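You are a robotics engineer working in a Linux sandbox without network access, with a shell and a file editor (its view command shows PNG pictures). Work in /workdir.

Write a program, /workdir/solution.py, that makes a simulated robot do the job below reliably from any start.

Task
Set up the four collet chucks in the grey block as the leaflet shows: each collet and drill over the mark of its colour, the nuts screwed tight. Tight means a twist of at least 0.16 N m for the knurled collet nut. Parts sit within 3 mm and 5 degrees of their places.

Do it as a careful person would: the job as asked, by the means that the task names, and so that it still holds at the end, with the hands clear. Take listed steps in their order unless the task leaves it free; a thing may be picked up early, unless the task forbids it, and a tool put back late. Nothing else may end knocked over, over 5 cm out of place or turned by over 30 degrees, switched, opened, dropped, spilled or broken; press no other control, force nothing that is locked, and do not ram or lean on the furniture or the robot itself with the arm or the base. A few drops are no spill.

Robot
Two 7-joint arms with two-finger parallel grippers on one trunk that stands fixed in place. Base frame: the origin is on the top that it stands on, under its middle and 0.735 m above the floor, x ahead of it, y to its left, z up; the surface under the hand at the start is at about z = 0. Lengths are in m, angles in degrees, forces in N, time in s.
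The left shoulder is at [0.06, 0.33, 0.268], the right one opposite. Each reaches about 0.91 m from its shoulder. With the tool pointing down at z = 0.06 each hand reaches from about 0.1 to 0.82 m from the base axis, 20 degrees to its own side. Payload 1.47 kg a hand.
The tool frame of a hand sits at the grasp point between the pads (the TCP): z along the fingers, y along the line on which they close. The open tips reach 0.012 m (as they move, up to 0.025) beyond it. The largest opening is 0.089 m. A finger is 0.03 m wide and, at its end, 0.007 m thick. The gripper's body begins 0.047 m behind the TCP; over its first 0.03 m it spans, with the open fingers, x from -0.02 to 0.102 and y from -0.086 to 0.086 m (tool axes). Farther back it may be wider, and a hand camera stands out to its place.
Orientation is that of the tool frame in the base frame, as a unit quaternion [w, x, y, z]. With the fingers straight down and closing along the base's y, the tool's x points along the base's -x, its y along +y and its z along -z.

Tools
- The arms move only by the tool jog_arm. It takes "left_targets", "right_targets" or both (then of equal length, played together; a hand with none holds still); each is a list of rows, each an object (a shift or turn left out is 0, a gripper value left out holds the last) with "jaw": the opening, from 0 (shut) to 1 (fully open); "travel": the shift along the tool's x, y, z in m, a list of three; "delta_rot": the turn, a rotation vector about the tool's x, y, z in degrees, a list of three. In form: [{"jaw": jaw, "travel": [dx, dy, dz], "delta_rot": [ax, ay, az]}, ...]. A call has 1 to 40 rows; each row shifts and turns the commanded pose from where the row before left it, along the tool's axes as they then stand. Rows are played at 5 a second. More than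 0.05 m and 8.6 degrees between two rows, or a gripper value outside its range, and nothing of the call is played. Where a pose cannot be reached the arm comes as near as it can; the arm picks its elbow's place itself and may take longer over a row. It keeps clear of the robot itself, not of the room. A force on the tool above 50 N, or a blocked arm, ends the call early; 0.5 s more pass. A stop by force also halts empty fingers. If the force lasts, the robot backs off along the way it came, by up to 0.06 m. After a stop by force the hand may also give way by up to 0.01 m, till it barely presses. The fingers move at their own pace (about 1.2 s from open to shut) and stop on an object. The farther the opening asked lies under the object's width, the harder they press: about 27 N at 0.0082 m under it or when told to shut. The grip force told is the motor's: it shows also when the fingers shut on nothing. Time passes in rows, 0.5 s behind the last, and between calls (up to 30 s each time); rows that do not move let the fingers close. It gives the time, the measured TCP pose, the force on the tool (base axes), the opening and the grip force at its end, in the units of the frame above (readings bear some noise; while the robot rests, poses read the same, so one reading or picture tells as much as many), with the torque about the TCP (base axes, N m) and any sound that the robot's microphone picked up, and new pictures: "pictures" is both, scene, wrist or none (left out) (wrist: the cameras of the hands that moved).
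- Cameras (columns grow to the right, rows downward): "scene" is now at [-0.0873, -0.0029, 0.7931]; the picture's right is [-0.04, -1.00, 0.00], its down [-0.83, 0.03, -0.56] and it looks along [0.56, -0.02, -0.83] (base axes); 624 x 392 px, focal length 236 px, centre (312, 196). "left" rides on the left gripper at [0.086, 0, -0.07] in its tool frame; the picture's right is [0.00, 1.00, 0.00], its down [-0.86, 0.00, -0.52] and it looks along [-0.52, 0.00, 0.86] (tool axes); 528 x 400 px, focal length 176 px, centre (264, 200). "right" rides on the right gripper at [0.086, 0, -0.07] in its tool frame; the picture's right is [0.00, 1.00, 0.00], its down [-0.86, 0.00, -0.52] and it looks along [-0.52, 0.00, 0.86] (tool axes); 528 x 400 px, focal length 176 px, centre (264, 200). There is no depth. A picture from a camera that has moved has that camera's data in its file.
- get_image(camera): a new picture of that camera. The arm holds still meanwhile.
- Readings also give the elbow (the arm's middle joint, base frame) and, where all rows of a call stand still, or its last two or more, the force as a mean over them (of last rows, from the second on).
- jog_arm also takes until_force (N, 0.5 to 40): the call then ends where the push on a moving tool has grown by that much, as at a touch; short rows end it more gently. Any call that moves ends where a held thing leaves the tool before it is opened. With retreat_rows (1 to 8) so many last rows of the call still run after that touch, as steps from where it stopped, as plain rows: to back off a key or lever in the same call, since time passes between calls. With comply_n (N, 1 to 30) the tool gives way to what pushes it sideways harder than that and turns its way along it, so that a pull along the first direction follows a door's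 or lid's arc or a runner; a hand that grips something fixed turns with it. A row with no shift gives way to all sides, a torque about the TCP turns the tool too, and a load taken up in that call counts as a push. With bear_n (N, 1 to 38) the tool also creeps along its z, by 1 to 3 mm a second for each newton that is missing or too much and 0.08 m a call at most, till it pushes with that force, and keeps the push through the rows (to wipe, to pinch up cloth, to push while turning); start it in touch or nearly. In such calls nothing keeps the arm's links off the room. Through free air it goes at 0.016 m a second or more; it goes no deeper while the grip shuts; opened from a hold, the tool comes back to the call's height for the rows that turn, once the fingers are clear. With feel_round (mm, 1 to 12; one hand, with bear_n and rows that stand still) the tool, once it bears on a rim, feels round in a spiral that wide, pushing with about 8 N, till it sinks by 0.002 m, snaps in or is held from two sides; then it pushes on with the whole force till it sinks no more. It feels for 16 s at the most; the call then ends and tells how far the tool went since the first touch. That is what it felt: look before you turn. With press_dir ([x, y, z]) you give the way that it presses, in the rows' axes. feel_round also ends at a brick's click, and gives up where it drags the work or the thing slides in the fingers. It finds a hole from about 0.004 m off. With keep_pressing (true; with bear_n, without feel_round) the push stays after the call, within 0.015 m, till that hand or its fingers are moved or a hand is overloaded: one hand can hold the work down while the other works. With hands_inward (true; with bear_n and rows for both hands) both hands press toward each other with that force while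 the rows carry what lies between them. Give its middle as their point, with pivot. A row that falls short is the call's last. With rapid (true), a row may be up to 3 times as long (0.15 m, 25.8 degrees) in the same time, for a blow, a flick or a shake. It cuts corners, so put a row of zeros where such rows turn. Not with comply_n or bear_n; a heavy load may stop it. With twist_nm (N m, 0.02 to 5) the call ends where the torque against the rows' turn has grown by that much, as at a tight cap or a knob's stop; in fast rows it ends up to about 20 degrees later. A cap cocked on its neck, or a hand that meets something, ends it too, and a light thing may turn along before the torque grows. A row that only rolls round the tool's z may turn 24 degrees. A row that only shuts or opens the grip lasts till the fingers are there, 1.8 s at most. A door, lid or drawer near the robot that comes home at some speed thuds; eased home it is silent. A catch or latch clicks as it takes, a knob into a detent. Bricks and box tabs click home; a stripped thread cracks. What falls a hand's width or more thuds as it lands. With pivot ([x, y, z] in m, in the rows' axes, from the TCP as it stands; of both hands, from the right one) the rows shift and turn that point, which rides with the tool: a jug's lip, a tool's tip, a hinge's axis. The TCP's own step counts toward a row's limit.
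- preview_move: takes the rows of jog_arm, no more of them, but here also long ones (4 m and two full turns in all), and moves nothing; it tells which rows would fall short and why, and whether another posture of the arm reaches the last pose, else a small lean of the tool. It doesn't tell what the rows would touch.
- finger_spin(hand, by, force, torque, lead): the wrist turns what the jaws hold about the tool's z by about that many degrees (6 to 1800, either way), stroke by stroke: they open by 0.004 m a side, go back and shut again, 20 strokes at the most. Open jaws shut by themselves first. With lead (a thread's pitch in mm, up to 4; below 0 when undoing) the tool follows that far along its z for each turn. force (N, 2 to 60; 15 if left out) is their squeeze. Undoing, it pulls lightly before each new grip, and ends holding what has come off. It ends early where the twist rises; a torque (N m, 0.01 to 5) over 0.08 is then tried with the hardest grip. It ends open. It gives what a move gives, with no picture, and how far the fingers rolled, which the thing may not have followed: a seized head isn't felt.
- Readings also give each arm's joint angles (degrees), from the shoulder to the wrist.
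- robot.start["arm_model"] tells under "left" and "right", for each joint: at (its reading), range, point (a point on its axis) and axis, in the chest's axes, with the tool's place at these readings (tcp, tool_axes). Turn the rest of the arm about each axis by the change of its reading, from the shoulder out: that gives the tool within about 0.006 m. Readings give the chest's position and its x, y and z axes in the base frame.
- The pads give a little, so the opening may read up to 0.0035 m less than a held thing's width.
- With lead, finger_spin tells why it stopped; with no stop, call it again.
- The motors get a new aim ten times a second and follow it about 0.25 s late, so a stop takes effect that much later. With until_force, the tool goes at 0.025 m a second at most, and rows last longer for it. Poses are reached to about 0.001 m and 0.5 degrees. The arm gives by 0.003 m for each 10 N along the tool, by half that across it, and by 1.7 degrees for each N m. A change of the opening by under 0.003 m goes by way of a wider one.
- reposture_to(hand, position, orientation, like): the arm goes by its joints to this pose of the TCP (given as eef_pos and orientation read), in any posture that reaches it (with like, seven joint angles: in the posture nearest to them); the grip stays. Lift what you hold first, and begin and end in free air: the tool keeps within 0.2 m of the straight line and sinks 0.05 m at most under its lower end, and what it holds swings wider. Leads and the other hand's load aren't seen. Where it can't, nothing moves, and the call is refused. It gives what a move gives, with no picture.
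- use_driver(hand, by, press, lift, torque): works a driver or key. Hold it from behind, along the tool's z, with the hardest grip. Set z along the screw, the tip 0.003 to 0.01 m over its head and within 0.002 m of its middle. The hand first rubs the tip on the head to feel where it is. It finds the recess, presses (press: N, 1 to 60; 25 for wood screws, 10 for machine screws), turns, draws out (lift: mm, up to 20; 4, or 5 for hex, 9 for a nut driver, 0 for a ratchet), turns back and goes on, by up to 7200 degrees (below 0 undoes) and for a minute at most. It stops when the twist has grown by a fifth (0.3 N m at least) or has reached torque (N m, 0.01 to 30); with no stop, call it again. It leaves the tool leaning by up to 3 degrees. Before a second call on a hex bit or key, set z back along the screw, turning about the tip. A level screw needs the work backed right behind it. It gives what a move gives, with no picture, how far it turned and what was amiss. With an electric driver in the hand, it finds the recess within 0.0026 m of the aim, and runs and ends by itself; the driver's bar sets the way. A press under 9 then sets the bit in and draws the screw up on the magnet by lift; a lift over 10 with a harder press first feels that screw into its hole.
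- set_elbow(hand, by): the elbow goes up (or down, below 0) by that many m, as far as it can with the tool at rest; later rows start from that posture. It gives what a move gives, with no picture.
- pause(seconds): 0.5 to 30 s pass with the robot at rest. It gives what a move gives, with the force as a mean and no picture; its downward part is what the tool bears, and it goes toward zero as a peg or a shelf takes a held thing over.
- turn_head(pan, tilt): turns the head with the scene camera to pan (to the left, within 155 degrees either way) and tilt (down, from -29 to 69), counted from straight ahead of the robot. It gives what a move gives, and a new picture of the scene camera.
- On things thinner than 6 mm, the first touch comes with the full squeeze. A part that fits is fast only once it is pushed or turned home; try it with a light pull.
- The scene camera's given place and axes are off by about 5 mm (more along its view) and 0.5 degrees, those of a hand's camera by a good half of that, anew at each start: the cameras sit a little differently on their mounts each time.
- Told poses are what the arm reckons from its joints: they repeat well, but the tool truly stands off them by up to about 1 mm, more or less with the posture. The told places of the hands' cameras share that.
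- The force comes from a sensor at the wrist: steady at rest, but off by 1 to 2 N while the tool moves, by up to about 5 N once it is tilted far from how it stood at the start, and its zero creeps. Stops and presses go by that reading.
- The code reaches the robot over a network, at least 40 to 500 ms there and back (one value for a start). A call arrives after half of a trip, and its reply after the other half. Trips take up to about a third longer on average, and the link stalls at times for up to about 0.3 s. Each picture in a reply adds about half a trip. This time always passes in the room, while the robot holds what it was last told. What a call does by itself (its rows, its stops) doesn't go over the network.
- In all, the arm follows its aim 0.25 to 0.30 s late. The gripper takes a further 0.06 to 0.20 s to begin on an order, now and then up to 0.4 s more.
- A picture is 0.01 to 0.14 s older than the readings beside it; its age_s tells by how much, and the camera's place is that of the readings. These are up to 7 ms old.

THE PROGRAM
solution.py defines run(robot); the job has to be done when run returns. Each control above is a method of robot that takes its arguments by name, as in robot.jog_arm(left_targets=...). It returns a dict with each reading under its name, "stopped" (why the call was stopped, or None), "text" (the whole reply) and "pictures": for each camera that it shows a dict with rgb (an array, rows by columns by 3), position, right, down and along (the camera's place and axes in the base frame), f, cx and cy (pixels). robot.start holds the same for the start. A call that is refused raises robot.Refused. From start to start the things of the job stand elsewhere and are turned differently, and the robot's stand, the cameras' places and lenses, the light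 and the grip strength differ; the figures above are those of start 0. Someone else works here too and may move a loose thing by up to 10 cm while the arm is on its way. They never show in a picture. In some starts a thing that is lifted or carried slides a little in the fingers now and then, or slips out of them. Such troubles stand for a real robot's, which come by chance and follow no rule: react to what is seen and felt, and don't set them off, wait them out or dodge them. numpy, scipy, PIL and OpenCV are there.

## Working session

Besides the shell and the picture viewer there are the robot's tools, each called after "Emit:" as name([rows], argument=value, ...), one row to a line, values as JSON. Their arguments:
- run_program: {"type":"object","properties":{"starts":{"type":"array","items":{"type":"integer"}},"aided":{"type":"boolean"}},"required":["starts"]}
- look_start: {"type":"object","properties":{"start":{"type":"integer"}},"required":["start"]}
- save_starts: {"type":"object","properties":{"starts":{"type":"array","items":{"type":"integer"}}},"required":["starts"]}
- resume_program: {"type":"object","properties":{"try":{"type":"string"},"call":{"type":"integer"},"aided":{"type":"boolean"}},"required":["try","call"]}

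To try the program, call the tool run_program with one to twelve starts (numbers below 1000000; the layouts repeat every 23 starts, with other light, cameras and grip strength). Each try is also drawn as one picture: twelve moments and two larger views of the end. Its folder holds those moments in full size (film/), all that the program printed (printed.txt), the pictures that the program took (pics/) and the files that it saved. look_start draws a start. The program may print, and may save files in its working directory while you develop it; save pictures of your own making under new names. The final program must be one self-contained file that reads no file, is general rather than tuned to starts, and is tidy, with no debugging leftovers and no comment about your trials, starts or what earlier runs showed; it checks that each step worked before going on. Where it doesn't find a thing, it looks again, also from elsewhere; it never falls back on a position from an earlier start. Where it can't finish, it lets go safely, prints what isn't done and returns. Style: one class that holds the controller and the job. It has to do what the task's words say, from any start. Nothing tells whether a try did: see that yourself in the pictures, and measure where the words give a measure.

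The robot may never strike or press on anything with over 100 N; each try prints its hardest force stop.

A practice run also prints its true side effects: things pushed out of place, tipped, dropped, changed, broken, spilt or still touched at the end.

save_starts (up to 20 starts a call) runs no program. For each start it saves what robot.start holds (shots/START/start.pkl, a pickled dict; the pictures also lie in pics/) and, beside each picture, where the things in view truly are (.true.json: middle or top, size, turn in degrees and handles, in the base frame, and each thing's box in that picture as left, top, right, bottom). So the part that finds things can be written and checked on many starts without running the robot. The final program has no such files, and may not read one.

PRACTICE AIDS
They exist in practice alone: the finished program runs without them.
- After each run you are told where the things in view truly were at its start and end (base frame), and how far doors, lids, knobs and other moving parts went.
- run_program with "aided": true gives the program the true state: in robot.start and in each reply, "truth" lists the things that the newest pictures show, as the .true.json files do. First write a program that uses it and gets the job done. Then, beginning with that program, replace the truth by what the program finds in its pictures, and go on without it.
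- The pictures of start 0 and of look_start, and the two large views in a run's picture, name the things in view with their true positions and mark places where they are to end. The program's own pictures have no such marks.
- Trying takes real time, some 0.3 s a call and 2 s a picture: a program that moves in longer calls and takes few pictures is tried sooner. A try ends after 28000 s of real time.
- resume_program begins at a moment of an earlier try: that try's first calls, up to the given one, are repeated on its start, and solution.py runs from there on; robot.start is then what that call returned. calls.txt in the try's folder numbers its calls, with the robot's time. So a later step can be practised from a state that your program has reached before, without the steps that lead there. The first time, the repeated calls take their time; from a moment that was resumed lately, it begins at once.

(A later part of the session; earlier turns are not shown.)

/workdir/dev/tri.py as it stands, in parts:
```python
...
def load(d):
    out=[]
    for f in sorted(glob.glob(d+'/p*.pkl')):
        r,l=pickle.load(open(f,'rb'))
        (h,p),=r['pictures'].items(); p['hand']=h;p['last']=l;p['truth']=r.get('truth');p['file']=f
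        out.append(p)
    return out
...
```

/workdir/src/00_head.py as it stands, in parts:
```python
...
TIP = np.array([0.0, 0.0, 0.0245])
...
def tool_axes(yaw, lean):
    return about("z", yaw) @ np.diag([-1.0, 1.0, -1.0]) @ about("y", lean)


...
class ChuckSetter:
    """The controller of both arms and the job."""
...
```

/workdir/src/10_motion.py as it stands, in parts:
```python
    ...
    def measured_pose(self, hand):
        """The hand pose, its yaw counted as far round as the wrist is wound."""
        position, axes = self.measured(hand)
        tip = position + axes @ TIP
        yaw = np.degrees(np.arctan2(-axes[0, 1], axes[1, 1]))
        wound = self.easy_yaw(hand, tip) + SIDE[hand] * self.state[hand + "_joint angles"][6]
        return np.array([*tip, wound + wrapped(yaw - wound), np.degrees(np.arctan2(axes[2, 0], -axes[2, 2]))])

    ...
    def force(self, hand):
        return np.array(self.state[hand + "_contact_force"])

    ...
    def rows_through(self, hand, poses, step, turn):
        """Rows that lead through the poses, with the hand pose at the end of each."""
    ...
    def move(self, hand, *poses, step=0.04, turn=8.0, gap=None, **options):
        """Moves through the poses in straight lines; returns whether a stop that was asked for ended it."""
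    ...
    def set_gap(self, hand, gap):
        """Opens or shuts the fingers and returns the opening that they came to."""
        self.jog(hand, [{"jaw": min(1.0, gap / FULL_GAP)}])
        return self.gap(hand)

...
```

```bash
cd /workdir && grep -n "sweep\|stroke\|fine\|screwed\|tight\|TROUBLE\|>" runs/012_start0/printed.txt | cut -c1-200 | tail -90; tail -25 runs/012_start0/printed.txt | cut -c1-400
```

```text
73: 430.9     stroke 306 [-0.3, -0.1, -0.3] [-1.1, -1.4, 0.0] 0.0343 0.0345 -0.0165 0.0416 False
74: 441.6     stroke 408 [-0.2, -0.2, -0.4] [-0.5, -1.8, -0.5] 0.034 0.0526 -0.0197 0.0408 False
75: 452.1     stroke 510 [-0.5, 0.0, -0.4] [-0.8, -1.5, -0.2] 0.0461 0.038 0.0335 0.0419 False
76: 462.1     stroke 612 [-0.7, 0.0, -0.4] [-1.7, -2.9, -0.4] 0.0707 0.0707 0.0395 0.0413 False
77: 472.9     stroke 714 [-0.3, -0.1, -0.3] [-0.9, -2.4, -0.1] 0.0571 0.0345 0.0486 0.0413 False
78: 483.8     stroke 816 [-0.6, 0.0, -0.3] [-1.3, -3.0, -0.2] 0.0711 0.0494 0.038 0.0419 False
79: 493.8     stroke 918 [-0.5, -0.1, -0.1] [-1.3, -2.9, -0.4] 0.0564 0.0677 0.0388 0.0408 False
80: 502.2       fine 1040.0 [-1.6, -0.3, 0.5] 0.0561 0.0416
81: 503.2       fine 1044.0 [-2.1, -0.6, 0.3] 0.0395 0.0416
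82: 504.3       fine 1048.0 [-0.7, -0.9, -0.5] 0.0564 0.0416
83: 505.4       fine 1052.0 [-2.2, -0.8, 0.6] 0.0346 0.0416
84: 506.4       fine 1056.0 [-2.5, -1.1, 0.9] 0.0326 0.0416
85: 507.5       fine 1060.0 [-2.7, -1.1, 0.9] 0.0625 0.0416
86: 508.6       fine 1064.0 [-1.7, -0.9, -0.3] 0.1016 0.0416
87: 509.6       fine 1068.0 [-2.9, -1.2, 0.3] 0.1566 0.0416
88: 510.7       fine 1072.0 [-2.8, -1.1, 0.9] 0.1931 0.0416
89: 511.7       fine 1076.0 [-0.9, -1.0, -0.2] 0.2274 0.0416
90: 512.8       fine 1080.0 [0.0, -0.5, -0.4] 0.1877 0.0416
91: 513.8       fine 1084.0 [3.7, -0.1, -0.6] 0.1213 0.0413
92: 515.1       fine 1088.0 [3.0, 0.7, -0.7] 0.2435 0.0403
93: 516.1       fine 1092.0 [3.6, -0.2, -0.5] 0.2893 0.0403
94: 517.2       fine 1096.0 [3.5, -0.2, -0.7] 0.2741 0.0403
95: 518.2       fine 1100.0 [2.8, -1.1, -0.6] 0.5225 0.0408
96: 519.7   screwed 1100.0 0.5814
97: 520.7   tight [0.41, 0.153, 0.0825] 0 20.0
98: 528.8    > the left upper arm leant on something, up to 11 N
99: 531.3    > the left upper arm leant on something, up to 11 N
101: 533.4    > the left upper arm leant on something, up to 11 N
106: 547.0   sweep 159.7908 198.7908
107: 554.8     stroke 0 [-0.9, 0.0, 1.9] [0.9, -3.6, -0.3] -0.0117 -0.0552 -0.0041 0.0408 False
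108: 562.0     stroke 39 [-0.3, -0.4, -0.3] [1.3, -2.9, -0.5] -0.0362 -0.0152 -0.0004 0.0419 False
109: 568.9     stroke 78 [2.2, -0.9, -0.7] [1.9, -2.9, -0.6] -0.0261 -0.0275 0.0125 0.0416 False
110: 576.3     stroke 117 [-0.7, 0.0, -0.5] [1.4, -3.7, -0.5] -0.0257 0.0038 0.018 0.0403 False
111: 583.6     stroke 156 [-0.1, -0.2, -0.6] [0.1, -3.0, -0.6] 0.0115 -0.0228 0.0214 0.0416 False
112: 590.8     stroke 195 [-0.1, -0.2, -0.7] [-0.2, -3.1, -0.7] -0.0016 -0.0228 0.049 0.0419 False
113: 598.6     stroke 234 [-0.4, -0.5, -0.5] [1.5, -3.4, -0.6] -0.0137 -0.0163 -0.0078 0.0408 False
114: 605.9     stroke 273 [-0.4, -0.2, -0.7] [-0.9, -3.1, -0.6] 0.0222 -0.0112 0.0033 0.0413 False
115: 613.0     stroke 312 [-0.5, -0.1, -0.6] [-0.8, -2.9, -0.5] 0.0096 0.0111 0.0178 0.0419 False
116: 620.2     stroke 351 [-0.5, -0.4, -0.5] [-0.9, -3.5, -0.7] 0.0089 -0.0139 -0.0122 0.0416 False
117: 627.0     stroke 390 [-0.3, -0.1, -0.6] [-0.2, -3.6, -0.7] -0.0599 -0.01 -0.0509 0.0408 False
118: 634.1     stroke 429 [-0.5, -0.1, -0.7] [-0.5, -3.1, -0.6] 0.0089 -0.0091 0.0059 0.0419 False
119: 641.2     stroke 468 [-0.5, -0.3, -0.6] [0.4, -3.5, -0.8] -0.0133 0.0076 0.0046 0.0416 False
120: 648.4     stroke 507 [-0.5, -0.6, -0.7] [-0.7, -3.7, -0.2] 0.009 0.0026 0.0345 0.0403 False
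121: 655.4     stroke 546 [-0.5, -0.3, -0.6] [-0.4, -3.6, -0.7] 0.0103 0.0177 -0.0024 0.0416 False
122: 662.8     stroke 585 [-0.5, 0.0, -0.8] [-1.1, -3.3, -0.5] 0.0211 0.0326 -0.0018 0.0419 False
123: 669.9     stroke 624 [-0.2, -0.3, -0.6] [0.0, -3.4, -0.7] 0.0229 -0.0139 0.0136 0.0408 False
124: 677.1     stroke 663 [-0.5, -0.2, -0.7] [-1.2, -3.6, -0.6] -0.0012 -0.0106 -0.0061 0.0416 False
125: 685.0     stroke 702 [-0.5, -0.3, -0.6] [-1.0, -2.8, -0.7] 0.0228 -0.0022 -0.0122 0.0419 False
126: 691.6     stroke 741 [1.9, -0.8, -0.9] [1.7, -2.4, -0.9] -0.0017 -0.0149 0.0098 0.0413 False
127: 698.6     stroke 780 [-0.4, -0.5, -0.6] [-1.4, -3.3, -0.6] -0.0217 -0.0361 -0.0125 0.0413 False
128: 705.5     stroke 819 [-0.5, -0.1, -0.5] [-1.2, -3.2, -0.5] -0.026 0.0011 -0.0091 0.0419 False
129: 712.8     stroke 858 [-0.4, 0.0, -0.9] [-0.7, -2.6, -0.7] -0.0242 0.0122 0.0024 0.0416 False
130: 719.3     stroke 897 [-0.2, -0.2, -0.4] [-0.6, -3.2, -0.8] -0.0111 -0.0222 -0.0179 0.0408 False
131: 726.7     stroke 936 [-0.4, -0.3, -0.5] [-0.7, -4.1, -0.7] -0.0016 -0.003 0.0067 0.0419 False
132: 733.9     stroke 975 [-0.2, -0.4, -0.7] [-0.3, -3.7, -0.7] 0.0005 -0.0357 0.0166 0.0416 False
133: 740.9       fine 1040.0 [1.7, -3.1, -0.9] -0.0017 0.0408
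134: 741.9       fine 1044.0 [-0.5, -2.6, -0.7] 0.0224 0.0408
135: 743.0       fine 1048.0 [-0.8, -2.3, -0.6] 0.0165 0.0408
136: 744.0       fine 1052.0 [-0.3, -3.4, -0.7] 0.0509 0.0408
137: 745.1       fine 1053.0 [-0.1, -3.6, -0.8] 0.019 0.0408
138: 751.5       fine 1057.0 [-0.1, -1.9, -0.9] 0.1309 0.0416
139: 752.6       fine 1061.0 [-0.1, -2.2, -0.7] 0.1753 0.0416
140: 753.6       fine 1065.0 [-0.2, -1.9, -0.5] 0.2193 0.0416
141: 754.7       fine 1069.0 [2.1, -1.0, -0.9] 0.1417 0.0408
142: 755.7       fine 1073.0 [2.8, -2.0, -0.8] 0.2344 0.0408
143: 756.8       fine 1077.0 [3.4, -2.2, -0.8] 0.2665 0.0408
144: 757.8       fine 1081.0 [3.4, -2.4, -0.8] 0.2972 0.0408
145: 758.9       fine 1085.0 [3.3, -3.4, -0.9] 0.3216 0.0403
146: 759.9       fine 1089.0 [1.9, -2.3, -0.7] 0.4906 0.0403
147: 761.4   screwed 1089.0 0.4929
148: 762.9   tight [0.41, 0.078, 0.0825] 0 -30.0
155: 795.8   sweep 158.7908 199.7908
156: 804.0     stroke 0 [0.0, 0.5, 0.7] [0.5, 1.8, 0.5] 0.022 0.0271 0.0586 0.0416 False
157: 811.8     stroke 41 [0.0, 0.1, 0.6] [1.5, 2.8, 0.3] 0.0003 0.0114 0.0858 0.0416 False
158: 819.6     stroke 82 [0.3, 0.5, 0.6] [1.1, 3.1, 0.4] 0.0468 0.0253 0.0575 0.0408 False
159: 827.1     stroke 123 [0.4, 0.3, 0.5] [1.3, 3.4, 0.5] 0.0233 0.0219 0.0614 0.0419 False
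160: 834.8     stroke 164 [0.1, 0.2, 0.6] [1.5, 3.5, 0.4] 0.0453 0.032 0.0703 0.0416 False
161: 842.2     stroke 205 [0.4, 0.3, 0.5] [1.5, 3.2, 0.4] 0.0239 0.0119 0.0787 0.0413 False
162: 850.3     stroke 246 [0.1, -0.1, 0.6] [1.4, 2.5, 0.1] 0.0018 0.0182 0.0487 0.0419 False
163: 857.8     stroke 287 [-0.2, -2.0, 1.3] [1.4, 3.8, 0.2] 0.0553 0.0464 0.0612 0.0413 False
164: 865.2     stroke 328 [-0.2, -2.1, 1.4] [2.4, 3.4, 0.4] 0.0352 0.0456 0.0712 0.0416 False
165: 873.0     stroke 369 [2.5, 0.0, 0.4] [3.5, 2.2, 0.2] 0.0124 0.0675 0.0541 0.0419 False
166: 880.4     stroke 410 [1.7, -1.7, 0.7] [2.7, 3.5, 0.2] 0.0552 0.0223 0.0801 0.0408 False
167: 887.9     stroke 451 [2.3, -1.7, 0.9] [2.7, 3.4, 0.2] 0.0232 0.0097 0.0798 0.0416 False
168: 895.9     stroke 492 [1.8, -1.8, 0.8] [2.1, 3.3, 0.5] 0.0566 0.0425 0.044 0.0416 False
169: 902.9     stroke 533 [1.9, -1.4, 0.6] [4.0, 3.1, 0.4] 0.023 0.0163 0.0717 0.0403 False
170: 911.3     stroke 574 [1.6, -1.8, 0.8] [3.5, 3.3, 0.2] 0.0246 0.0141 0.0704 0.0419 False
171: 919.3     stroke 615 [1.6, -1.9, 0.8] [3.4, 3.1, 0.5] -0.0349 0.0236 0.0856 0.0416 False
172: 927.4     stroke 656 [1.2, -1.9, 0.9] [3.6, 3.9, 0.5] 0.0442 0.026 0.0521 0.0408 False
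173:TROUBLE the right hand fell short of its aim t angles: [-12.7, -13.1, 3.0, 126.6, 0.2, 66.4, -9.6]
 857.8     stroke 287 [-0.2, -2.0, 1.3] [1.4, 3.8, 0.2] 0.0553 0.0464 0.0612 0.0413 False
 865.2     stroke 328 [-0.2, -2.1, 1.4] [2.4, 3.4, 0.4] 0.0352 0.0456 0.0712 0.0416 False
 873.0     stroke 369 [2.5, 0.0, 0.4] [3.5, 2.2, 0.2] 0.0124 0.0675 0.0541 0.0419 False
 880.4     stroke 410 [1.7, -1.7, 0.7] [2.7, 3.5, 0.2] 0.0552 0.0223 0.0801 0.0408 False
 887.9     stroke 451 [2.3, -1.7, 0.9] [2.7, 3.4, 0.2] 0.0232 0.0097 0.0798 0.0416 False
 895.9     stroke 492 [1.8, -1.8, 0.8] [2.1, 3.3, 0.5] 0.0566 0.0425 0.044 0.0416 False
 902.9     stroke 533 [1.9, -1.4, 0.6] [4.0, 3.1, 0.4] 0.023 0.0163 0.0717 0.0403 False
 911.3     stroke 574 [1.6, -1.8, 0.8] [3.5, 3.3, 0.2] 0.0246 0.0141 0.0704 0.0419 False
 919.3     stroke 615 [1.6, -1.9, 0.8] [3.4, 3.1, 0.5] -0.0349 0.0236 0.0856 0.0416 False
 927.4     stroke 656 [1.2, -1.9, 0.9] [3.6, 3.9, 0.5] 0.0442 0.026 0.0521 0.0408 False
TROUBLE the right hand fell short of its aim t angles: [-12.7, -13.1, 3.0, 126.6, 0.2, 66.4, -9.6]
left_elbow: [0.0459, 0.324, 0.5653]
right_eef_pos: [0.418, 0.0079, 0.1056]
right_orientation: [0.056, 0.926, 0.16, -0.337]
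right_contact_force: [0.3, 0.4, 0.6]
right_ft_torque: [-0.05, -0.02, 0.02]
right_finger_gap: 0.0504
right_finger_force: 0.1
right_joint angles: [23.4, 46.4, 20.9, 74.6, 0.1, 98.3, 23.7]
right_elbow: [0.2778, -0.2148, 0.4352]
right joints allow a turn about the tool's z of: [170.0, -230.0]
chest position: [0.0001, -0.0001, 0.268]
chest axes: [[1.0, 0.0, 0.0], [0.0, 1.0, 0.0], [0.0, 0.0, 1.0]]
head pan, tilt: [-2.3, 56.3]
elbow extremes [-0.339  -0.0229 -0.0809] {'name': 'leaflet', 'centre': [0.168, 0.01, 0.133], 'size': [0.42, 0.193, 0.265], 'yaw': 88.0, 'tilt': 0, 'foot_top_z': [0.0, 0.265]}
```

```bash
cd /workdir && cat > /tmp/a.py <<'E'
import numpy as np
from scipy.spatial.transform import Rotation
exec(open('src/00_head.py').read())
w,x,y,z=[0.056, 0.926, 0.16, -0.337]
R=Rotation.from_quat([x,y,z,w]).as_matrix(); p=np.array([0.418, 0.0079, 0.1056])
print(p+R@TIP, np.degrees(np.arctan2(-R[0,1],R[1,1])), np.degrees(np.arctan2(R[2,0],-R[2,2])))
G=tool_axes(199.79,-40)
print(Rotation.from_matrix(G.T@R).as_rotvec(degrees=True))
E
python /tmp/a.py; tail -12 runs/012_start0/calls.txt | cut -c1-600; ls runs/012_start0 | head -20; sed -n 1,72p runs/012_start0/printed.txt | cut -c1-170; sed -n 98,106p runs/012_start0/printed.txt; sed -n 148,156p runs/012_start0/printed.txt
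```

```text
[0.40314475 0.00271584 0.0868198 ] -160.47974824581848 -39.95532520483778
[0.35459167 0.04523153 0.05471346]
497 912.9 s jog_arm
498 915.0 s jog_arm
499 917.2 s jog_arm
500 919.3 s jog_arm
501 921.2 s jog_arm
502 923.3 s jog_arm
503 925.3 s jog_arm
504 927.4 s jog_arm
505 929.0 s jog_arm
506 931.1 s jog_arm
507 933.9 s pause
508 934.1 s get_image
calls.txt
film
film.png
pics
printed.txt
solution.py
v001.pkl
v002.pkl
v003.pkl
v004.pkl
v005.pkl
v006.pkl
v007.pkl
v008.pkl
v009.pkl
v010.pkl
v011.pkl
v012.pkl
v013.pkl
v014.pkl
  29.9 calibrated left [409.6006, 39.967] 0.032 [3.1772, 1.9574, -5.5706] [0.2054, 0.055, -0.1407] 0.998 976
  56.4 calibrated right [410.1413, 39.9422] -0.2092 [-0.9067, 1.8682, -0.8707] [-0.1262, -0.0293, 0.0694] 1.0 976
  72.3 picked chuck None [0.462, -0.207, 0.063, 217.1046, 0.0] 0.0317 [-0.0071, -0.0788, 59.1]
  79.0   inhand [-1.3589, -0.5225, 0.1915] 1 0.0317
  79.0 station blue [-0.3017, -0.0679] 0.8693 173
  85.3   z 0.0073
  88.7   placed [0.41, 0.153, 0.006] 0 90.0
  97.7 picked chuck None [0.389, -0.24, 0.063, 189.6046, 0.0] 0.0312 [-0.072, -0.1303, 58.4002]
 104.3   inhand [0.2336, -0.5699, 0.0015] 1 0.0312
 104.3 station green [-0.1718, 0.1011] 0.7761 156
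 110.7   z 0.0063
 113.5   placed [0.41, 0.078, 0.006] 0 90.0
 122.8 picked chuck None [0.496, -0.284, 0.063, 152.1046, 0.0] 0.0317 [0.1939, -0.4436, 58.2002]
 128.9   inhand [-0.1889, 0.5347, -0.2001] 0 0.0317
 128.9 station yellow [0.2331, 0.0976] 0.6758 123
 135.2   z 0.0063
 138.1   placed [0.41, 0.003, 0.006] 0 -90.0
 147.3 picked chuck None [0.422, -0.316, 0.063, 167.1046, 0.0] 0.0307 [0.6296, 0.0602, 58.1]
 153.1   inhand [0.6729, 0.3755, 0.0974] 0 0.0307
 153.1 station red [0.4903, 0.2124] 0.6792 108
 159.0   z 0.0105
 160.4      shift [-1.0881, -0.8369, 4.2991] 0 0.0504 0.0 [0.0, -0.1, 0.5] [0.4108, -0.0721, 0.0929]
 161.9   placed [0.41, -0.072, 0.006] 0 -91.0
 174.3 picked collet red [0.476, 0.22, 0.025, 180.0, 0.0] 0.0253 [-0.6974, 0.1948, 24.1983]
 180.4   inhand [0.0642, -0.1836, 0.9042] 0 0.0253
 180.4 station red [-0.4572, 0.272] 0.6923 144
 185.2   z 0.0704
 188.1   placed [0.41, -0.072, 0.0705] 0 95.0
 196.6 picked collet yellow [0.539, 0.255, 0.025, 150.0, 0.0] 0.0256 [-0.2179, 0.5793, 25.9979]
 203.1   inhand [0.0714, -1.2533, 0.0074] 0 0.0256
 203.1 station yellow [-0.5038, -0.1165] 0.6971 145
 207.9   z 0.0719
 210.6   placed [0.41, 0.003, 0.0705] 0 149.0
 219.7 picked collet green [0.537, 0.426, 0.025, 180.0, 0.0] 0.0259 [-0.1026, 0.3999, 26.3999]
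 227.1   inhand [-0.3622, -1.1327, 0.305] 0 0.0259
 227.1 station green [-0.8112, -0.0716] 0.6971 145
 231.9   z 0.0724
 234.6   placed [0.41, 0.078, 0.0705] 0 46.0
 242.7 picked collet blue [0.536, 0.309, 0.025, 180.0, 0.0] 0.0259 [-0.3004, 0.001, 25.6995]
 248.7   inhand [0.4711, -0.1327, 0.1008] 0 0.0259
 248.7 station blue [-0.8688, 0.1261] 0.6731 140
 253.5   z 0.0718
 256.2   placed [0.41, 0.153, 0.0705] 0 105.0
 265.2 picked drill red [0.377, 0.282, 0.06, 160.0, 0.0] 0.0061 [-0.1099, -0.2186, 55.2006]
 272.1   inhand [0.3137, -0.4191, 0.9032] 0 0.0061
 272.1 station red [-0.447, 0.2195] 0.7981 166
 279.8   z 0.0704 150.0
 283.0   placed [0.41, -0.072, 0.07] 0 106.0
 293.7 picked drill yellow [0.343, 0.351, 0.06, 160.0, 0.0] 0.0077 [0.6305, 0.2267, 55.8008]
 301.3   inhand [0.6502, -0.8254, 0.2063] 0 0.0077
 301.3 station yellow [-0.626, -0.007] 0.7788 162
 308.9   z 0.0709 150.0
 312.0   placed [0.41, 0.002, 0.07] 0 106.0
 321.7 picked drill green [0.394, 0.248, 0.06, 180.0, 0.0] 0.0099 [0.5014, -0.1752, 56.2014]
 326.8   inhand [0.1821, 0.1816, 0.099] 0 0.0099
 326.8 station green [-0.7692, 0.1018] 0.75 156
 334.4   z 0.0712 150.0
 337.5   placed [0.41, 0.078, 0.07] 0 86.0
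 347.2 picked drill blue [0.36, 0.317, 0.06, 180.0, 0.0] 0.012 [0.5844, -0.5955, 55.303]
 352.5   inhand [-0.0931, -0.2554, -0.4999] 0 0.012
 352.5 station blue [-0.9672, 0.0899] 0.7548 157
 360.1   z 0.0704 150.0
 363.3   placed [0.41, 0.153, 0.07] 0 86.0
 372.6 picked nut None [0.556, 0.148, 0.01, 180.0, -26.0] 0.0416 [4.007, 0.0598, 8.8765]
 378.3   inhand [0.9551, 0.2031, 0.5157] 0 0.0416
 378.3 station blue [-0.544, 0.0298] 0.6779 141
 387.7   z 0.0875
 389.0   placed [0.41, 0.153, 0.0865] 0 21.0
 389.0   sweep 159.7908 261.7908
 399.7     stroke 0 [-0.5, -0.2, -0.2] [-1.3, -1.1, -0.1] 0.0582 0.0474 0.007 0.0419 False
 410.1     stroke 102 [-0.8, 0.0, -0.4] [-0.2, -1.7, -0.1] 0.0675 0.0928 0.0139 0.0408 False
 420.2     stroke 204 [-0.5, -0.3, -0.2] [-1.3, -1.0, 0.0] 0.0445 0.057 -0.0019 0.0416 False
 528.8    > the left upper arm leant on something, up to 11 N
 531.3    > the left upper arm leant on something, up to 11 N
 531.3 picked nut None [0.543, 0.04, 0.01, 180.0, -26.0] 0.0419 [0.9574, 0.0763, 6.24]
 533.4    > the left upper arm leant on something, up to 11 N
 536.8   inhand [1.0668, -0.6244, 0.5971] 0 0.0419
 536.8 station green [-0.5574, 0.3721] 0.6442 134
 545.8   z 0.0835
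 547.0   placed [0.41, 0.078, 0.0865] 0 -29.0
 547.0   sweep 159.7908 198.7908
 762.9   tight [0.41, 0.078, 0.0825] 0 -30.0
 780.3 picked nut None [0.482, -0.032, 0.01, 180.0, -26.0] 0.0419 [3.9728, 0.1146, 8.9464]
 785.4   inhand [-0.5447, -0.2968, 1.3459] 0 0.0419
 785.4 station yellow [-0.3919, -0.2437] 0.6058 126
 794.4   z 0.0876
 795.8      shift [2.1457, 0.262, 0.9298] 0 0.0499 0.0 [0.1, 0.3, 0.5] [0.4195, 0.0023, 0.1201]
 795.8   placed [0.41, 0.002, 0.0865] 0 25.0
 795.8   sweep 158.7908 199.7908
 804.0     stroke 0 [0.0, 0.5, 0.7] [0.5, 1.8, 0.5] 0.022 0.0271 0.0586 0.0416 False
```

```bash
cd /workdir && awk '$2>=778 && $2<=806' runs/012_start0/calls.txt; cat > dev/exp_drift.py <<'E'

    def run(self):
        h='right'; s=np.array([0.4097,0.0022])
        P=lambda y:np.array([*s,0.089,y,-40])
        lo,hi=158.8,199.8
        def rep(tag):
            d=self.measured_pose(h)-self.pose[h]
            print(tag,np.round(d*[1000,1000,1000,1,1],1),self.force(h),self.state['right_elbow'],[l for l in self.state['text'].split('\n') if not l.startswith(('left','right','chest','head','time'))])
        self.move(h,P(180),step=0.004); rep('start')
        for i in range(17):
            self.move(h,P(hi)); rep('%d hi'%i); self.set_gap(h,0); rep('  shut')
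            self.move(h,P(lo),twist_nm=0.2); rep('  lo')
            self.set_gap(h,0.05); rep('  open')
def run(robot):
    ChuckSetter(robot).run()
E
cat src/00_head.py src/10_motion.py src/20_vision.py dev/exp_drift.py > solution.py
```

```text
426 778.0 s get_image
427 780.3 s jog_arm
428 780.6 s get_image
429 782.4 s jog_arm
430 785.4 s jog_arm
431 785.7 s get_image
432 787.4 s jog_arm
433 790.9 s jog_arm
434 794.4 s jog_arm
435 795.8 s jog_arm
436 796.1 s get_image
437 797.9 s jog_arm
438 799.4 s jog_arm
439 801.6 s jog_arm
440 804.0 s jog_arm
441 805.3 s jog_arm
```

Emit:
resume_program(try="012_start0", call=435)

```text
start 0: the program ran to its end; ended at 929 s after 69 calls; force stops 0; side effects: none; picture: runs/013_start0/film.png
truly, at the start (base frame, m): collet chuck middle [0.496, -0.284, 0.048], turned -176.0 degrees; six millimetre collet middle [0.476, 0.22, 0.018], turned 105.0 degrees; six millimetre drill middle [0.377, 0.282, 0.05], turned 116.0 degrees; collet chuck middle [0.462, -0.207, 0.048], turned 134.0 degrees; eight millimetre collet middle [0.539, 0.255, 0.018], turned 128.0 degrees; eight millimetre drill middle [0.343, 0.351, 0.053], turned 116.0 degrees; collet chuck middle [0.422, -0.316, 0.048], turned -146.0 degrees; ten millimetre collet middle [0.537, 0.426, 0.018], turned 56.0 degrees; ten millimetre drill middle [0.394, 0.248, 0.056], turned 116.0 degrees; collet chuck middle [0.389, -0.24, 0.048], turned 79.0 degrees; twelve millimetre collet middle [0.536, 0.309, 0.018], turned 114.0 degrees; twelve millimetre drill middle [0.36, 0.317, 0.059], turned 116.0 degrees; knurled collet nut middle [0.538, -0.102, 0.012], turned 16.0 degrees; knurled collet nut middle [0.482, -0.032, 0.012], turned 26.0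 degrees; knurled collet nut middle [0.543, 0.04, 0.012], turned -29.0 degrees; knurled collet nut middle [0.556, 0.148, 0.012], turned 22.0 degrees
truly, at the end (base frame, m): collet chuck middle [0.41, 0.002, 0.049], turned -92.0 degrees; six millimetre collet middle [0.41, -0.072, 0.088], turned 95.0 degrees; six millimetre drill middle [0.41, -0.072, 0.115], turned 106.0 degrees; collet chuck middle [0.41, 0.153, 0.049], turned 88.0 degrees; eight millimetre collet middle [0.41, 0.002, 0.088], turned 147.0 degrees; eight millimetre drill middle [0.41, 0.002, 0.118], turned 105.0 degrees; collet chuck middle [0.41, -0.072, 0.049], turned -90.0 degrees; ten millimetre collet middle [0.41, 0.078, 0.088], turned 45.0 degrees; ten millimetre drill middle [0.41, 0.078, 0.121], turned 84.0 degrees; collet chuck middle [0.41, 0.078, 0.049], turned 88.0 degrees; twelve millimetre collet middle [0.41, 0.153, 0.088], turned 103.0 degrees; twelve millimetre drill middle [0.41, 0.153, 0.124], turned 84.0 degrees; knurled collet nut middle [0.538, -0.102, 0.012], turned 16.0 degrees; knurled collet nut middle [0.41, 0.002, 0.095], turned 48.0 degrees; knurled collet nut middle [0.41, 0.078, 0.094], turned -30.0 degrees; knurled collet nut middle [0.41, 0.153, 0.094], turned 20.0 degrees

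  open [-2.1  1.2 -1.4  0.  -0. ] [0.2 0.4 0.3] [0.2469, -0.262, 0.49] []
9 hi [-2.9 -0.3 -1.7 -0.  -0.2] [0.6 0.8 0.1] [0.2772, -0.2091, 0.432] []
  shut [-2.9 -0.4 -1.8 -0.1 -0.1] [ 0.3 -0.2  0.6] [0.2772, -0.2091, 0.432] []
  lo [-2.8  0.7 -1.8  0.2 -0.1] [1.2 3.3 0.4] [0.2472, -0.2618, 0.4891] []
  open [-2.9 -0.5 -2.3  0.1  0. ] [0.  0.3 0.4] [0.2471, -0.262, 0.4899] []
10 hi [-3.7 -0.2 -2.   0.2 -0.1] [-0.6  0.5 -0.2] [0.2758, -0.209, 0.4329] []
  shut [-2.7 -0.4 -1.6 -0.1 -0. ] [-0.2 -2.2  1.4] [0.2758, -0.209, 0.4329] []
  lo [-2.7  0.8 -1.3 -0.2 -0.1] [1.9 3.6 1.1] [0.247, -0.2619, 0.4892] []
  open [-3.5 -0.3 -2.3 -0.2 -0. ] [0.1 0.4 0.4] [0.2459, -0.2621, 0.4899] []
11 hi [-3.6 -0.8 -2.1 -0.1 -0. ] [0.  0.4 0.1] [0.2757, -0.21, 0.4339] []
  shut [-3.4 -0.8 -1.8  0.1  0.1] [ 0.  -0.4  0.8] [0.276, -0.2088, 0.4329] []
  lo [-3.5  0.9 -2.  -0.1 -0.1] [1.3 4.1 0.2] [0.247, -0.2619, 0.49] []
  open [-3.8 -0.6 -2.2  0.2 -0. ] [0.  0.6 0.5] [0.2469, -0.262, 0.4892] []
12 hi [-3.3 -0.2 -2.4  0.   0.1] [0.2 0.7 0.5] [0.2759, -0.2099, 0.433] []
  shut [-2.9 -0.8 -2.  -0.   0.1] [ 1.8 -1.6  0.6] [0.2759, -0.2099, 0.433] []
  lo [-3.1  0.8 -2.   0.1  0.2] [3.  3.2 0.2] [0.246, -0.262, 0.49] []
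  open [-4.  -1.1 -2.3 -0.  -0.2] [-0.2  0.4  0.3] [0.2469, -0.2618, 0.4889] []
13 hi [-3.7 -0.4 -3.   0.2 -0.1] [0.1 0.5 0.3] [0.277, -0.21, 0.4331] []
  shut [-3.1 -0.8 -2.6  0.   0. ] [ 1.6 -1.6  0.6] [0.277, -0.21, 0.4331] []
  lo [-3.4  0.9 -2.4 -0.2  0.2] [2.7 3.5 0.5] [0.246, -0.263, 0.4901] []
  open [-3.8 -0.4 -2.6  0.1 -0.1] [0.2 0.5 0.4] [0.2469, -0.262, 0.4901] []
14 hi [-4.3 -0.8 -2.9  0.1 -0. ] [0.3 0.5 0.5] [0.2758, -0.21, 0.4342] []
  shut [-4.  -0.8 -2.7  0.  -0. ] [-0.2 -2.2  1.6] [0.2759, -0.2091, 0.4329] []
  lo [-3.7  0.9 -2.8 -0.  -0. ] [2.8 3.7 0.2] [0.247, -0.263, 0.4902] []
  open [-3.7  1.  -2.8 -0.2 -0.1] [0.2 0.6 0.4] [0.2471, -0.2619, 0.4899] []
15 hi [-4.6 -0.2 -2.9  0.1  0. ] [0.  0.2 0.5] [0.276, -0.2101, 0.4341] []
  shut [-4.3 -0.9 -2.2 -0.1 -0. ] [ 1.9 -1.9  0.8] [0.276, -0.2101, 0.4341] []
  lo [-4.1  1.2 -2.3 -0.   0.1] [2.7 5.2 0.4] [0.246, -0.263, 0.4909] []
  open [-4.1  1.2 -2.4 -0.1  0.1] [0.  0.5 0.6] [0.246, -0.263, 0.4909] []
16 hi [-5.1 -0.3 -2.4  0.   0. ] [0.3 0.6 0.5] [0.2759, -0.2101, 0.4341] []
  shut [-4.6 -0.9 -2.3 -0.1 -0.1] [ 1.2 -2.3  3. ] [0.2759, -0.2101, 0.4341] []
  lo [-4.2  1.3 -2.  -0.1 -0.2] [2.3 3.7 2.2] [0.246, -0.2631, 0.49] []
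  open [-4.3  1.3 -2.1 -0.3 -0.1] [0.  0.4 0.5] [0.246, -0.2631, 0.49] []
```

```bash
cd /workdir && head -40 runs/013_start0/printed.txt | cut -c1-100
```

```text
start [-0.5 -0.1 -0.5  0.3 -0.1] [0.2 0.2 0.3] [0.2699, -0.2339, 0.457] []
0 hi [ 0.1 -0.2 -0.3  0.   0. ] [0.2 0.6 0.4] [0.277, -0.2071, 0.431] []
  shut [ 0.3  0.1 -0.4  0.   0. ] [-0.3  0.3  0.7] [0.277, -0.2071, 0.431] []
  lo [ 0.6 -0.1 -0.7 -0.1  0. ] [0.7 1.4 0.6] [0.247, -0.2601, 0.4882] []
  open [ 0.6 -0.1 -0.7 -0.   0. ] [0.1 0.3 0.5] [0.2471, -0.2601, 0.489] []
1 hi [-0.3 -0.  -0.8  0.4  0.1] [-0.1  0.2  0.6] [0.2762, -0.2069, 0.4309] []
  shut [-0.2 -0.2 -0.8  0.3  0.1] [0.  0.2 0.8] [0.2768, -0.207, 0.431] []
  lo [-0.3  0.1 -0.5  0.1  0. ] [1.2 3.  0.3] [0.2471, -0.2601, 0.4891] []
  open [-0.5 -0.9 -0.6  0.1  0. ] [0.  0.3 0.3] [0.2471, -0.2608, 0.489] []
2 hi [-0.6 -0.4 -0.5  0.3  0.1] [0.2 0.4 0.5] [0.2772, -0.2081, 0.4319] []
  shut [-0.7 -0.3 -0.6  0.2  0.1] [0.2 0.4 0.7] [0.2771, -0.2071, 0.4322] []
  lo [-0.4  0.1 -0.6  0.1 -0.1] [0.6 2.6 0.4] [0.2481, -0.2599, 0.4881] []
  open [-0.4 -1.  -0.8  0.  -0.1] [0.1 0.3 0.3] [0.247, -0.2611, 0.4892] []
3 hi [-0.3  0.5 -0.2  0.2 -0.2] [-0.2  0.1  0.5] [0.2769, -0.2071, 0.43] []
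  shut [-0.9 -0.2 -0.2  0.2 -0.1] [-0.5 -0.2  3. ] [0.2772, -0.2078, 0.4311] []
  lo [-0.7  0.6 -0.4 -0.1 -0.3] [0.5 3.  3.6] [0.247, -0.261, 0.4892] []
  open [-0.7  0.6 -0.5 -0.2 -0.2] [-0.2  0.3  0.5] [0.247, -0.261, 0.4892] []
4 hi [-1.6 -0.1 -1.   0.1  0.2] [0.  0.4 0.2] [0.2759, -0.2088, 0.433] []
  shut [-1.4 -0.4 -0.9 -0.   0.1] [0.2 0.3 0.7] [0.2759, -0.2088, 0.433] []
  lo [-1.6  0.4 -1.4  0.  -0. ] [1.1 2.6 0.2] [0.2472, -0.2611, 0.4899] []
  open [-1.4 -0.6 -1.3 -0.1  0.2] [0.  0.3 0.5] [0.2462, -0.261, 0.4898] []
5 hi [-2.2 -0.2 -0.9  0.  -0.1] [0.4 0.4 0.2] [0.2769, -0.2088, 0.432] []
  shut [-1.3 -0.4 -1.1  0.1 -0.1] [0.2 0.3 0.4] [0.2772, -0.2079, 0.4309] []
  lo [-1.4  0.7 -1.2 -0.1  0.1] [1.4 2.9 0.5] [0.247, -0.2611, 0.49] []
  open [-1.4 -0.4 -1.4 -0.1  0.1] [-0.2  0.3  0.3] [0.246, -0.2619, 0.4901] []
6 hi [-1.6 -0.3 -1.2  0.1 -0.1] [0.1 0.2 0.2] [0.2771, -0.2081, 0.4312] []
  shut [-1.6 -0.5 -1.3  0.1 -0.1] [0.1 0.3 0.8] [0.2771, -0.2081, 0.4312] []
  lo [-1.7  0.7 -1.6 -0.1 -0.2] [1.5 3.5 0.4] [0.2469, -0.262, 0.4889] []
  open [-2.  -0.8 -1.7 -0.1 -0.2] [0.1 0.4 0.4] [0.2469, -0.262, 0.4889] []
7 hi [-2.4 -0.7 -1.5  0.2 -0.2] [0.  0.6 0.6] [0.2769, -0.2081, 0.432] []
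  shut [-2.2 -0.7 -1.5  0.4 -0.1] [0.4 0.2 0.4] [0.2769, -0.2081, 0.432] []
  lo [-1.9  0.8 -1.5 -0.2 -0.1] [1.1 3.9 0.3] [0.247, -0.262, 0.4899] []
  open [-2.5 -0.4 -2.2  0.1  0. ] [-0.3  0.4  0.5] [0.247, -0.2611, 0.4891] []
8 hi [-2.9 -0.3 -2.4  0.2 -0.1] [ 0.   0.2 -0.4] [0.2771, -0.2091, 0.432] []
  shut [-2.1 -0.7 -1.1  0.4 -0. ] [0.  0.2 0.5] [0.2771, -0.2091, 0.432] []
  lo [-2.1  1.2 -1.3  0.1 -0. ] [0.7 4.2 2.9] [0.2469, -0.262, 0.49] []
  open [-2.1  1.2 -1.4  0.  -0. ] [0.2 0.4 0.3] [0.2469, -0.262, 0.49] []
9 hi [-2.9 -0.3 -1.7 -0.  -0.2] [0.6 0.8 0.1] [0.2772, -0.2091, 0.432] []
  shut [-2.9 -0.4 -1.8 -0.1 -0.1] [ 0.3 -0.2  0.6] [0.2772, -0.2091, 0.432] []
  lo [-2.8  0.7 -1.8  0.2 -0.1] [1.2 3.3 0.4] [0.2472, -0.2618, 0.4891] []
```

```bash
cd /workdir && cat > /tmp/a.py <<'E'
exec(open('src/00_head.py').read()+open('src/10_motion.py').read())
J=ChuckSetter.__new__(ChuckSetter)
s=np.array([0.4097,0.0022]); P=lambda y:np.array([*s,0.089,y,-40])
for lo,hi in((158.8,199.8),(159.79,198.79)):
  for dt,dr in((4,1),(4,2),(4,4),(5,1),(3,1),(9,9)):
    A=tool_axes(hi,-40); p=P(hi)[:3]-A@TIP; p0=p.copy(); R=A.copy()
    for a,b in((hi,lo),(lo,hi)):
        A=tool_axes(a,-40); J.aim={'r':(P(a)[:3]-A@TIP,A)}; J.pose={'r':P(a)}
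        rows,_=J.rows_through('r',[P(b)],0.04,8)
        for r in rows:
            p=p+R@np.round(r['travel'],dt); R=R@Rotation.from_rotvec(np.round(r['delta_rot'],dr),degrees=True).as_matrix()
    print(lo,dt,dr,(p-p0)*1000)
print(rows[0])
E
python /tmp/a.py
```

```text
158.8 4 1 [-0.32628032  0.00382167 -0.14219513]
158.8 4 2 [-0.32298931  0.00386902 -0.14767323]
158.8 4 4 [-0.32198755  0.00393402 -0.14790056]
158.8 5 1 [-0.03107251  0.00026341  0.05625338]
158.8 3 1 [ 1.39649907 -0.01548813  0.00539869]
158.8 9 9 [ 2.44886900e-06 -2.99200682e-08 -4.76172426e-06]
159.79 4 1 [ 0.02418279 -0.00045577 -0.12811481]
159.79 4 2 [ 0.02256976 -0.00031285 -0.12435439]
159.79 4 4 [ 0.0223189  -0.00027654 -0.12325742]
159.79 5 1 [ 0.03883443 -0.00048417  0.01267953]
159.79 3 1 [ 1.33679654 -0.01716658 -0.00427581]
159.79 9 9 [-3.73115594e-07  4.62382129e-09 -1.65812948e-06]
{'travel': [-0.00011161708083893067, -0.0021372890658560187, 9.365785136503136e-05], 'delta_rot': [-5.013743355555023, -1.5952000637708921e-15, -5.975146656328047]}
```

View /workdir/runs/012_start0/film.png

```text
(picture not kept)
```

```bash
cd /workdir && cat > /tmp/a.py <<'E'
import json,glob,pickle,numpy as np
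for s in range(23):
    T={}
    for f in glob.glob(f'shots/{s}/pics/*.true.json'):
        d=json.load(open(f))
        d=d if isinstance(d,list) else d.get('things',d)
        for t in d: T[(t['name'],tuple(t['centre']))]=t
    L=[t for t in T.values() if t['name']=='leaflet']
    N=sorted([t['centre'][:2] for t in T.values() if t['name'].endswith('nut')],key=lambda c:c[1])
    B=[(t['name'][:5],t['centre'][:2],t['yaw']) for t in T.values() if t['name'].split()[-1] in('block','board')]
    print(s,[(l['centre'][:2],l['yaw']) for l in L],N,B)
d=pickle.load(open('shots/0/start.pkl','rb'))
for j in d['arm_model']['left']['joints'] if 'joints' in d['arm_model']['left'] else [d['arm_model']['left']]: print(j)
E
python /tmp/a.py | sed 's/, /,/g'
```

```text
0 [] [[0.538,-0.102],[0.482,-0.032],[0.543,0.04],[0.556,0.148]] []
1 [] [[0.484,-0.076],[0.467,0.012],[0.549,0.048],[0.532,0.121]] []
2 [] [[0.518,-0.071],[0.527,-0.007],[0.488,0.082],[0.537,0.184]] []
3 [] [[0.549,-0.096],[0.541,-0.005],[0.555,0.106],[0.471,0.158]] []
4 [] [[0.489,-0.101],[0.511,-0.019],[0.524,0.057],[0.466,0.216]] []
5 [] [[0.553,-0.093],[0.487,-0.057],[0.546,0.008],[0.478,0.207]] []
6 [] [[0.526,-0.114],[0.505,-0.033],[0.549,0.092],[0.427,0.243]] [('chuck',[0.39,-0.301],58.0)]
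7 [] [[0.531,-0.201],[0.552,-0.108],[0.467,-0.085],[0.502,0.002]] []
8 [([0.212,-0.036],87.0)] [[0.542,-0.092],[0.471,0.007],[0.544,0.037],[0.557,0.116]] [('chuck',[0.497,-0.232],98.0)]
9 [] [[0.536,-0.172],[0.467,-0.157],[0.532,-0.076],[0.512,0.012]] []
10 [] [[0.547,0.016],[0.468,0.032],[0.538,0.083],[0.483,0.151]] []
11 [] [[0.48,-0.09],[0.487,-0.014],[0.502,0.078],[0.511,0.141]] []
12 [] [[0.47,-0.114],[0.55,-0.054],[0.508,0.03],[0.524,0.177]] [('chuck',[0.416,-0.306],91.0)]
13 [] [[0.505,-0.064],[0.54,0.006],[0.471,0.036],[0.53,0.214]] []
14 [] [[0.531,-0.09],[0.532,0.004],[0.51,0.079],[0.484,0.151]] []
15 [] [[0.504,-0.167],[0.534,-0.088],[0.547,-0.021],[0.48,0.132]] []
16 [] [[0.57,-0.077],[0.479,-0.059],[0.521,0.061],[0.53,0.153]] []
17 [] [[0.535,-0.112],[0.528,-0.035],[0.469,0.108],[0.547,0.167]] []
18 [] [[0.555,-0.089],[0.474,-0.049],[0.514,0.027],[0.496,0.144]] []
19 [] [[0.49,-0.083],[0.491,0.019],[0.5,0.09],[0.482,0.207]] []
20 [] [[0.519,-0.125],[0.542,-0.034],[0.542,0.044],[0.47,0.211]] []
21 [] [[0.508,-0.179],[0.494,-0.108],[0.556,-0.016],[0.524,0.056]] []
22 [] [[0.524,-0.103],[0.498,-0.021],[0.523,0.075],[0.494,0.218]] []
{'at': [26.43,-3.9,4.17,114.46,0.32,69.4,-149.54],'range': [[-175.0,175.0],[-116.0,118.0],[-175.0,175.0],[-3.0,181.0],[-175.0,175.0],[-95.0,178.0],[-175.0,175.0]],'point': [[0.06,0.33,0.0],[0.06,0.33,0.0],[0.0422,0.3389,0.2924],[0.0873,0.3122,0.2959],[0.3869,0.1354,0.2481],[0.3869,0.1354,0.2481],[0.4524,0.0968,0.1511]],'axis': [[0.0,0.0,-1.0],[0.4451,0.8955,0.0],[0.0608,-0.0302,-0.9977],[0.5089,0.8608,0.0049],[-0.8068,0.4749,0.3515],[0.5072,0.8618,-0.0003],[-0.0002,0.0004,1.0]],'slides': [False,False,False,False,False,False,False],'tcp': [0.4524,0.0967,0.0013],'tool_axes': [[-1.0,0.0003,-0.0002],[0.0003,1.0,-0.0005],[0.0002,-0.0004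,-1.0]]}
```

```bash
cd /workdir && cat > /tmp/a.py <<'E'
import cv2,numpy as np,glob
ims=[]
for s in range(0,23,2):
    f=glob.glob(f'shots/{s}/pics/*scene.png')[0]
    im=cv2.imread(f)[140:330,170:470]; im=cv2.resize(im,None,fx=1.4,fy=1.4); cv2.putText(im,str(s),(5,20),0,0.7,(0,255,255),2); ims.append(im)
cv2.imwrite('/tmp/m.png',np.vstack([np.hstack(ims[i:i+3]) for i in range(0,12,3)]))
E
python /tmp/a.py
```

```text
(no output)
```

View /tmp/m.png

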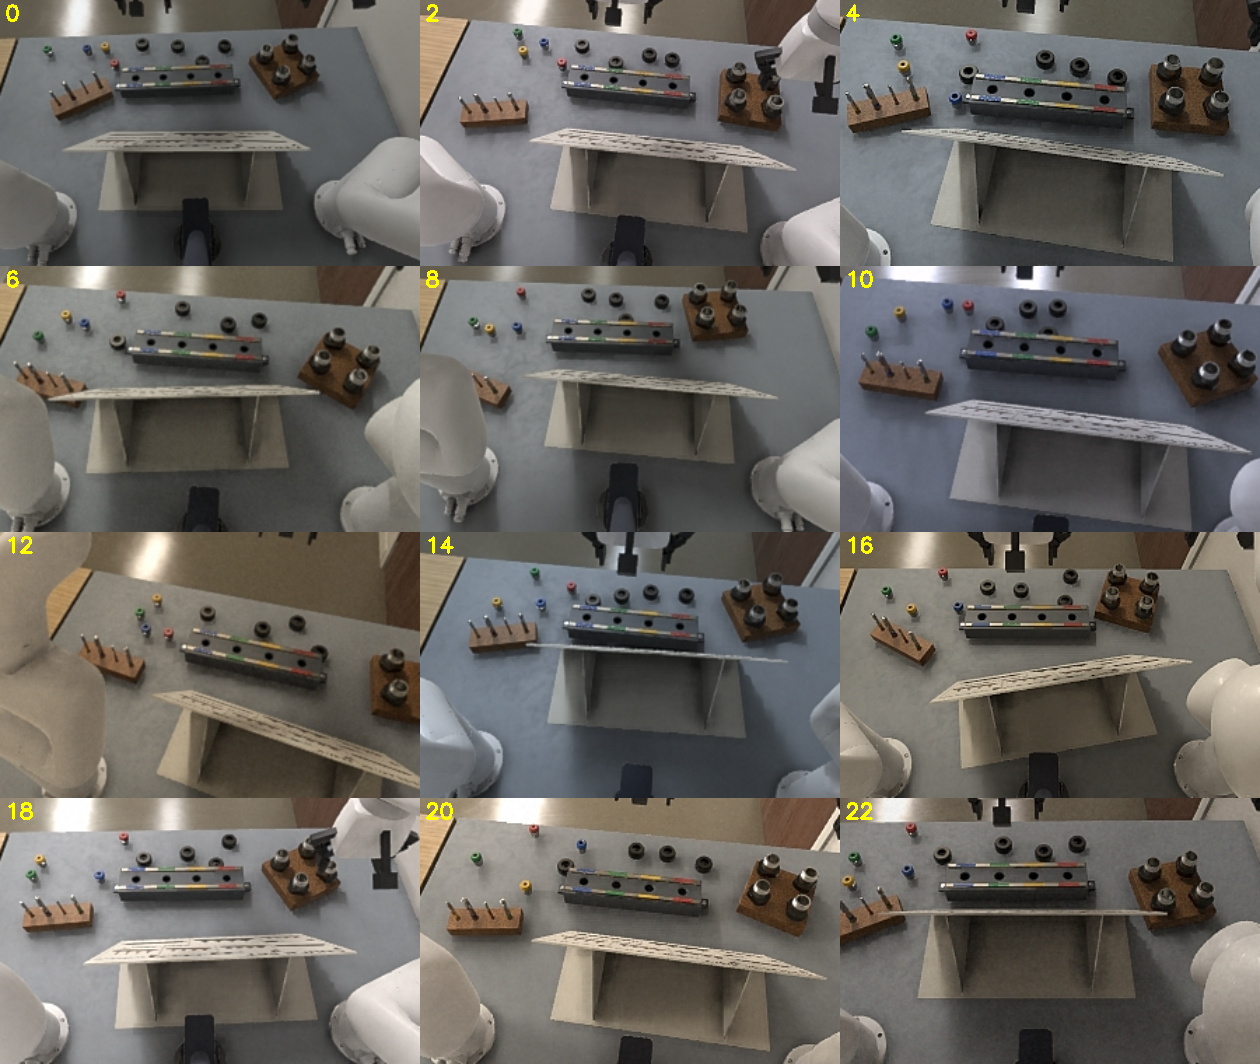

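```bash
cd /workdir && cat > dev/leaf.py <<'E'
import pickle,numpy as np,cv2,itertools,time
from scipy import ndimage
def proj(p,P):
    A=np.array([p['right'],p['down'],p['along']]).T; l=(P-p['position'])@A
    return np.array([p['cx'],p['cy']])-.5+p['f']*l[...,:2]/l[...,2:]
ims=[]
for s in range(23):
    d=pickle.load(open(f'shots/{s}/start.pkl','rb')); p=d['pictures']['scene']
    g=np.log(np.asarray(p['rgb'],np.float32).mean(2)+10)
    S=lambda P:ndimage.map_coordinates(g,np.moveaxis(proj(p,P)[...,::-1],-1,0),order=1,mode='nearest')
    t0=time.time()
    x,y,a=np.meshgrid(np.arange(0.04,0.24,0.002),np.arange(-0.12,0.12,0.005),np.radians(np.arange(-20,20.1,0.5)),indexing='ij')
    x,y,a=[v.reshape(-1,1) for v in(x,y,a)]
    def line(t,back): return S(np.stack([x-t*np.sin(a)-back,y+t*np.cos(a),0.265+0*t+0*x],-1))
    t=np.linspace(-0.2,0.2,21); 
    sc=np.clip(line(t,0)-line(t,0.008),-0.05,0.25).sum(1)
    t=np.array([-.235,-.22,.22,.235]); sc-=np.clip(line(t,0)-line(t,0.008),0,0.25).sum(1)
    t=np.array([-.207,.207]); sc+=np.clip(line(t,0)-line(t,0.008),0,0.25).sum(1)
    i=sc.argmax(); X,Y,A=x[i,0],y[i,0],a[i,0]
    ends=np.array([[X-t*np.sin(A),Y+t*np.cos(A),.265] for t in(-.21,.21)])
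    print(s,round(X,3),round(Y,3),round(np.degrees(A),1),round(sc[i],2),ends[:,:2].round(3).tolist(),round(time.time()-t0,1))
    im=np.ascontiguousarray(np.asarray(p['rgb'])[...,::-1]); e=proj(p,ends)
    for q in e: cv2.circle(im,tuple(q.round().astype(int).tolist()),3,(0,0,255),1)
    ims.append(im[200:320,150:470])
ims.append(ims[0]*0)
cv2.imwrite('/tmp/m.png',np.vstack([np.hstack(ims[i:i+4]) for i in range(0,24,4)]))
E
python dev/leaf.py
```

```text
0 0.124 0.01 -2.0 5.54 [[0.117, -0.2], [0.131, 0.22]] 2.8
1 0.178 -0.055 0.0 5.53 [[0.178, -0.265], [0.178, 0.155]] 2.3
2 0.132 -0.03 0.5 5.69 [[0.134, -0.24], [0.13, 0.18]] 2.0
3 0.188 0.095 -9.0 5.52 [[0.155, -0.112], [0.221, 0.302]] 2.0
4 0.18 0.015 -2.0 5.55 [[0.173, -0.195], [0.187, 0.225]] 2.1
5 0.162 -0.055 4.0 5.55 [[0.177, -0.264], [0.147, 0.154]] 2.3
6 0.168 0.05 5.5 5.74 [[0.188, -0.159], [0.148, 0.259]] 2.3
7 0.136 0.04 6.0 5.55 [[0.158, -0.169], [0.114, 0.249]] 2.1
8 0.154 -0.04 -3.0 5.3 [[0.143, -0.25], [0.165, 0.17]] 2.3
9 0.144 0.03 6.0 5.47 [[0.166, -0.179], [0.122, 0.239]] 2.7
10 0.142 -0.035 -3.0 5.75 [[0.131, -0.245], [0.153, 0.175]] 2.3
11 0.14 0.015 -5.0 5.45 [[0.122, -0.194], [0.158, 0.224]] 2.8
12 0.142 -0.05 -5.5 5.44 [[0.122, -0.259], [0.162, 0.159]] 3.3
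13 0.122 -0.05 0.0 5.5 [[0.122, -0.26], [0.122, 0.16]] 3.0
14 0.212 -0.015 2.5 5.57 [[0.221, -0.225], [0.203, 0.195]] 2.8
15 0.124 0.05 -1.5 5.53 [[0.119, -0.16], [0.129, 0.26]] 3.3
16 0.144 -0.04 9.5 5.58 [[0.179, -0.247], [0.109, 0.167]] 2.7
17 0.112 -0.035 0.0 5.69 [[0.112, -0.245], [0.112, 0.175]] 2.6
18 0.122 -0.04 1.5 5.72 [[0.127, -0.25], [0.117, 0.17]] 2.5
19 0.16 0.01 -7.0 5.74 [[0.134, -0.198], [0.186, 0.218]] 2.8
20 0.152 -0.045 -1.5 5.64 [[0.147, -0.255], [0.157, 0.165]] 2.3
21 0.136 0.03 1.0 5.3 [[0.14, -0.18], [0.132, 0.24]] 2.2
22 0.196 0.025 0.0 5.55 [[0.196, -0.185], [0.196, 0.235]] 2.1
```

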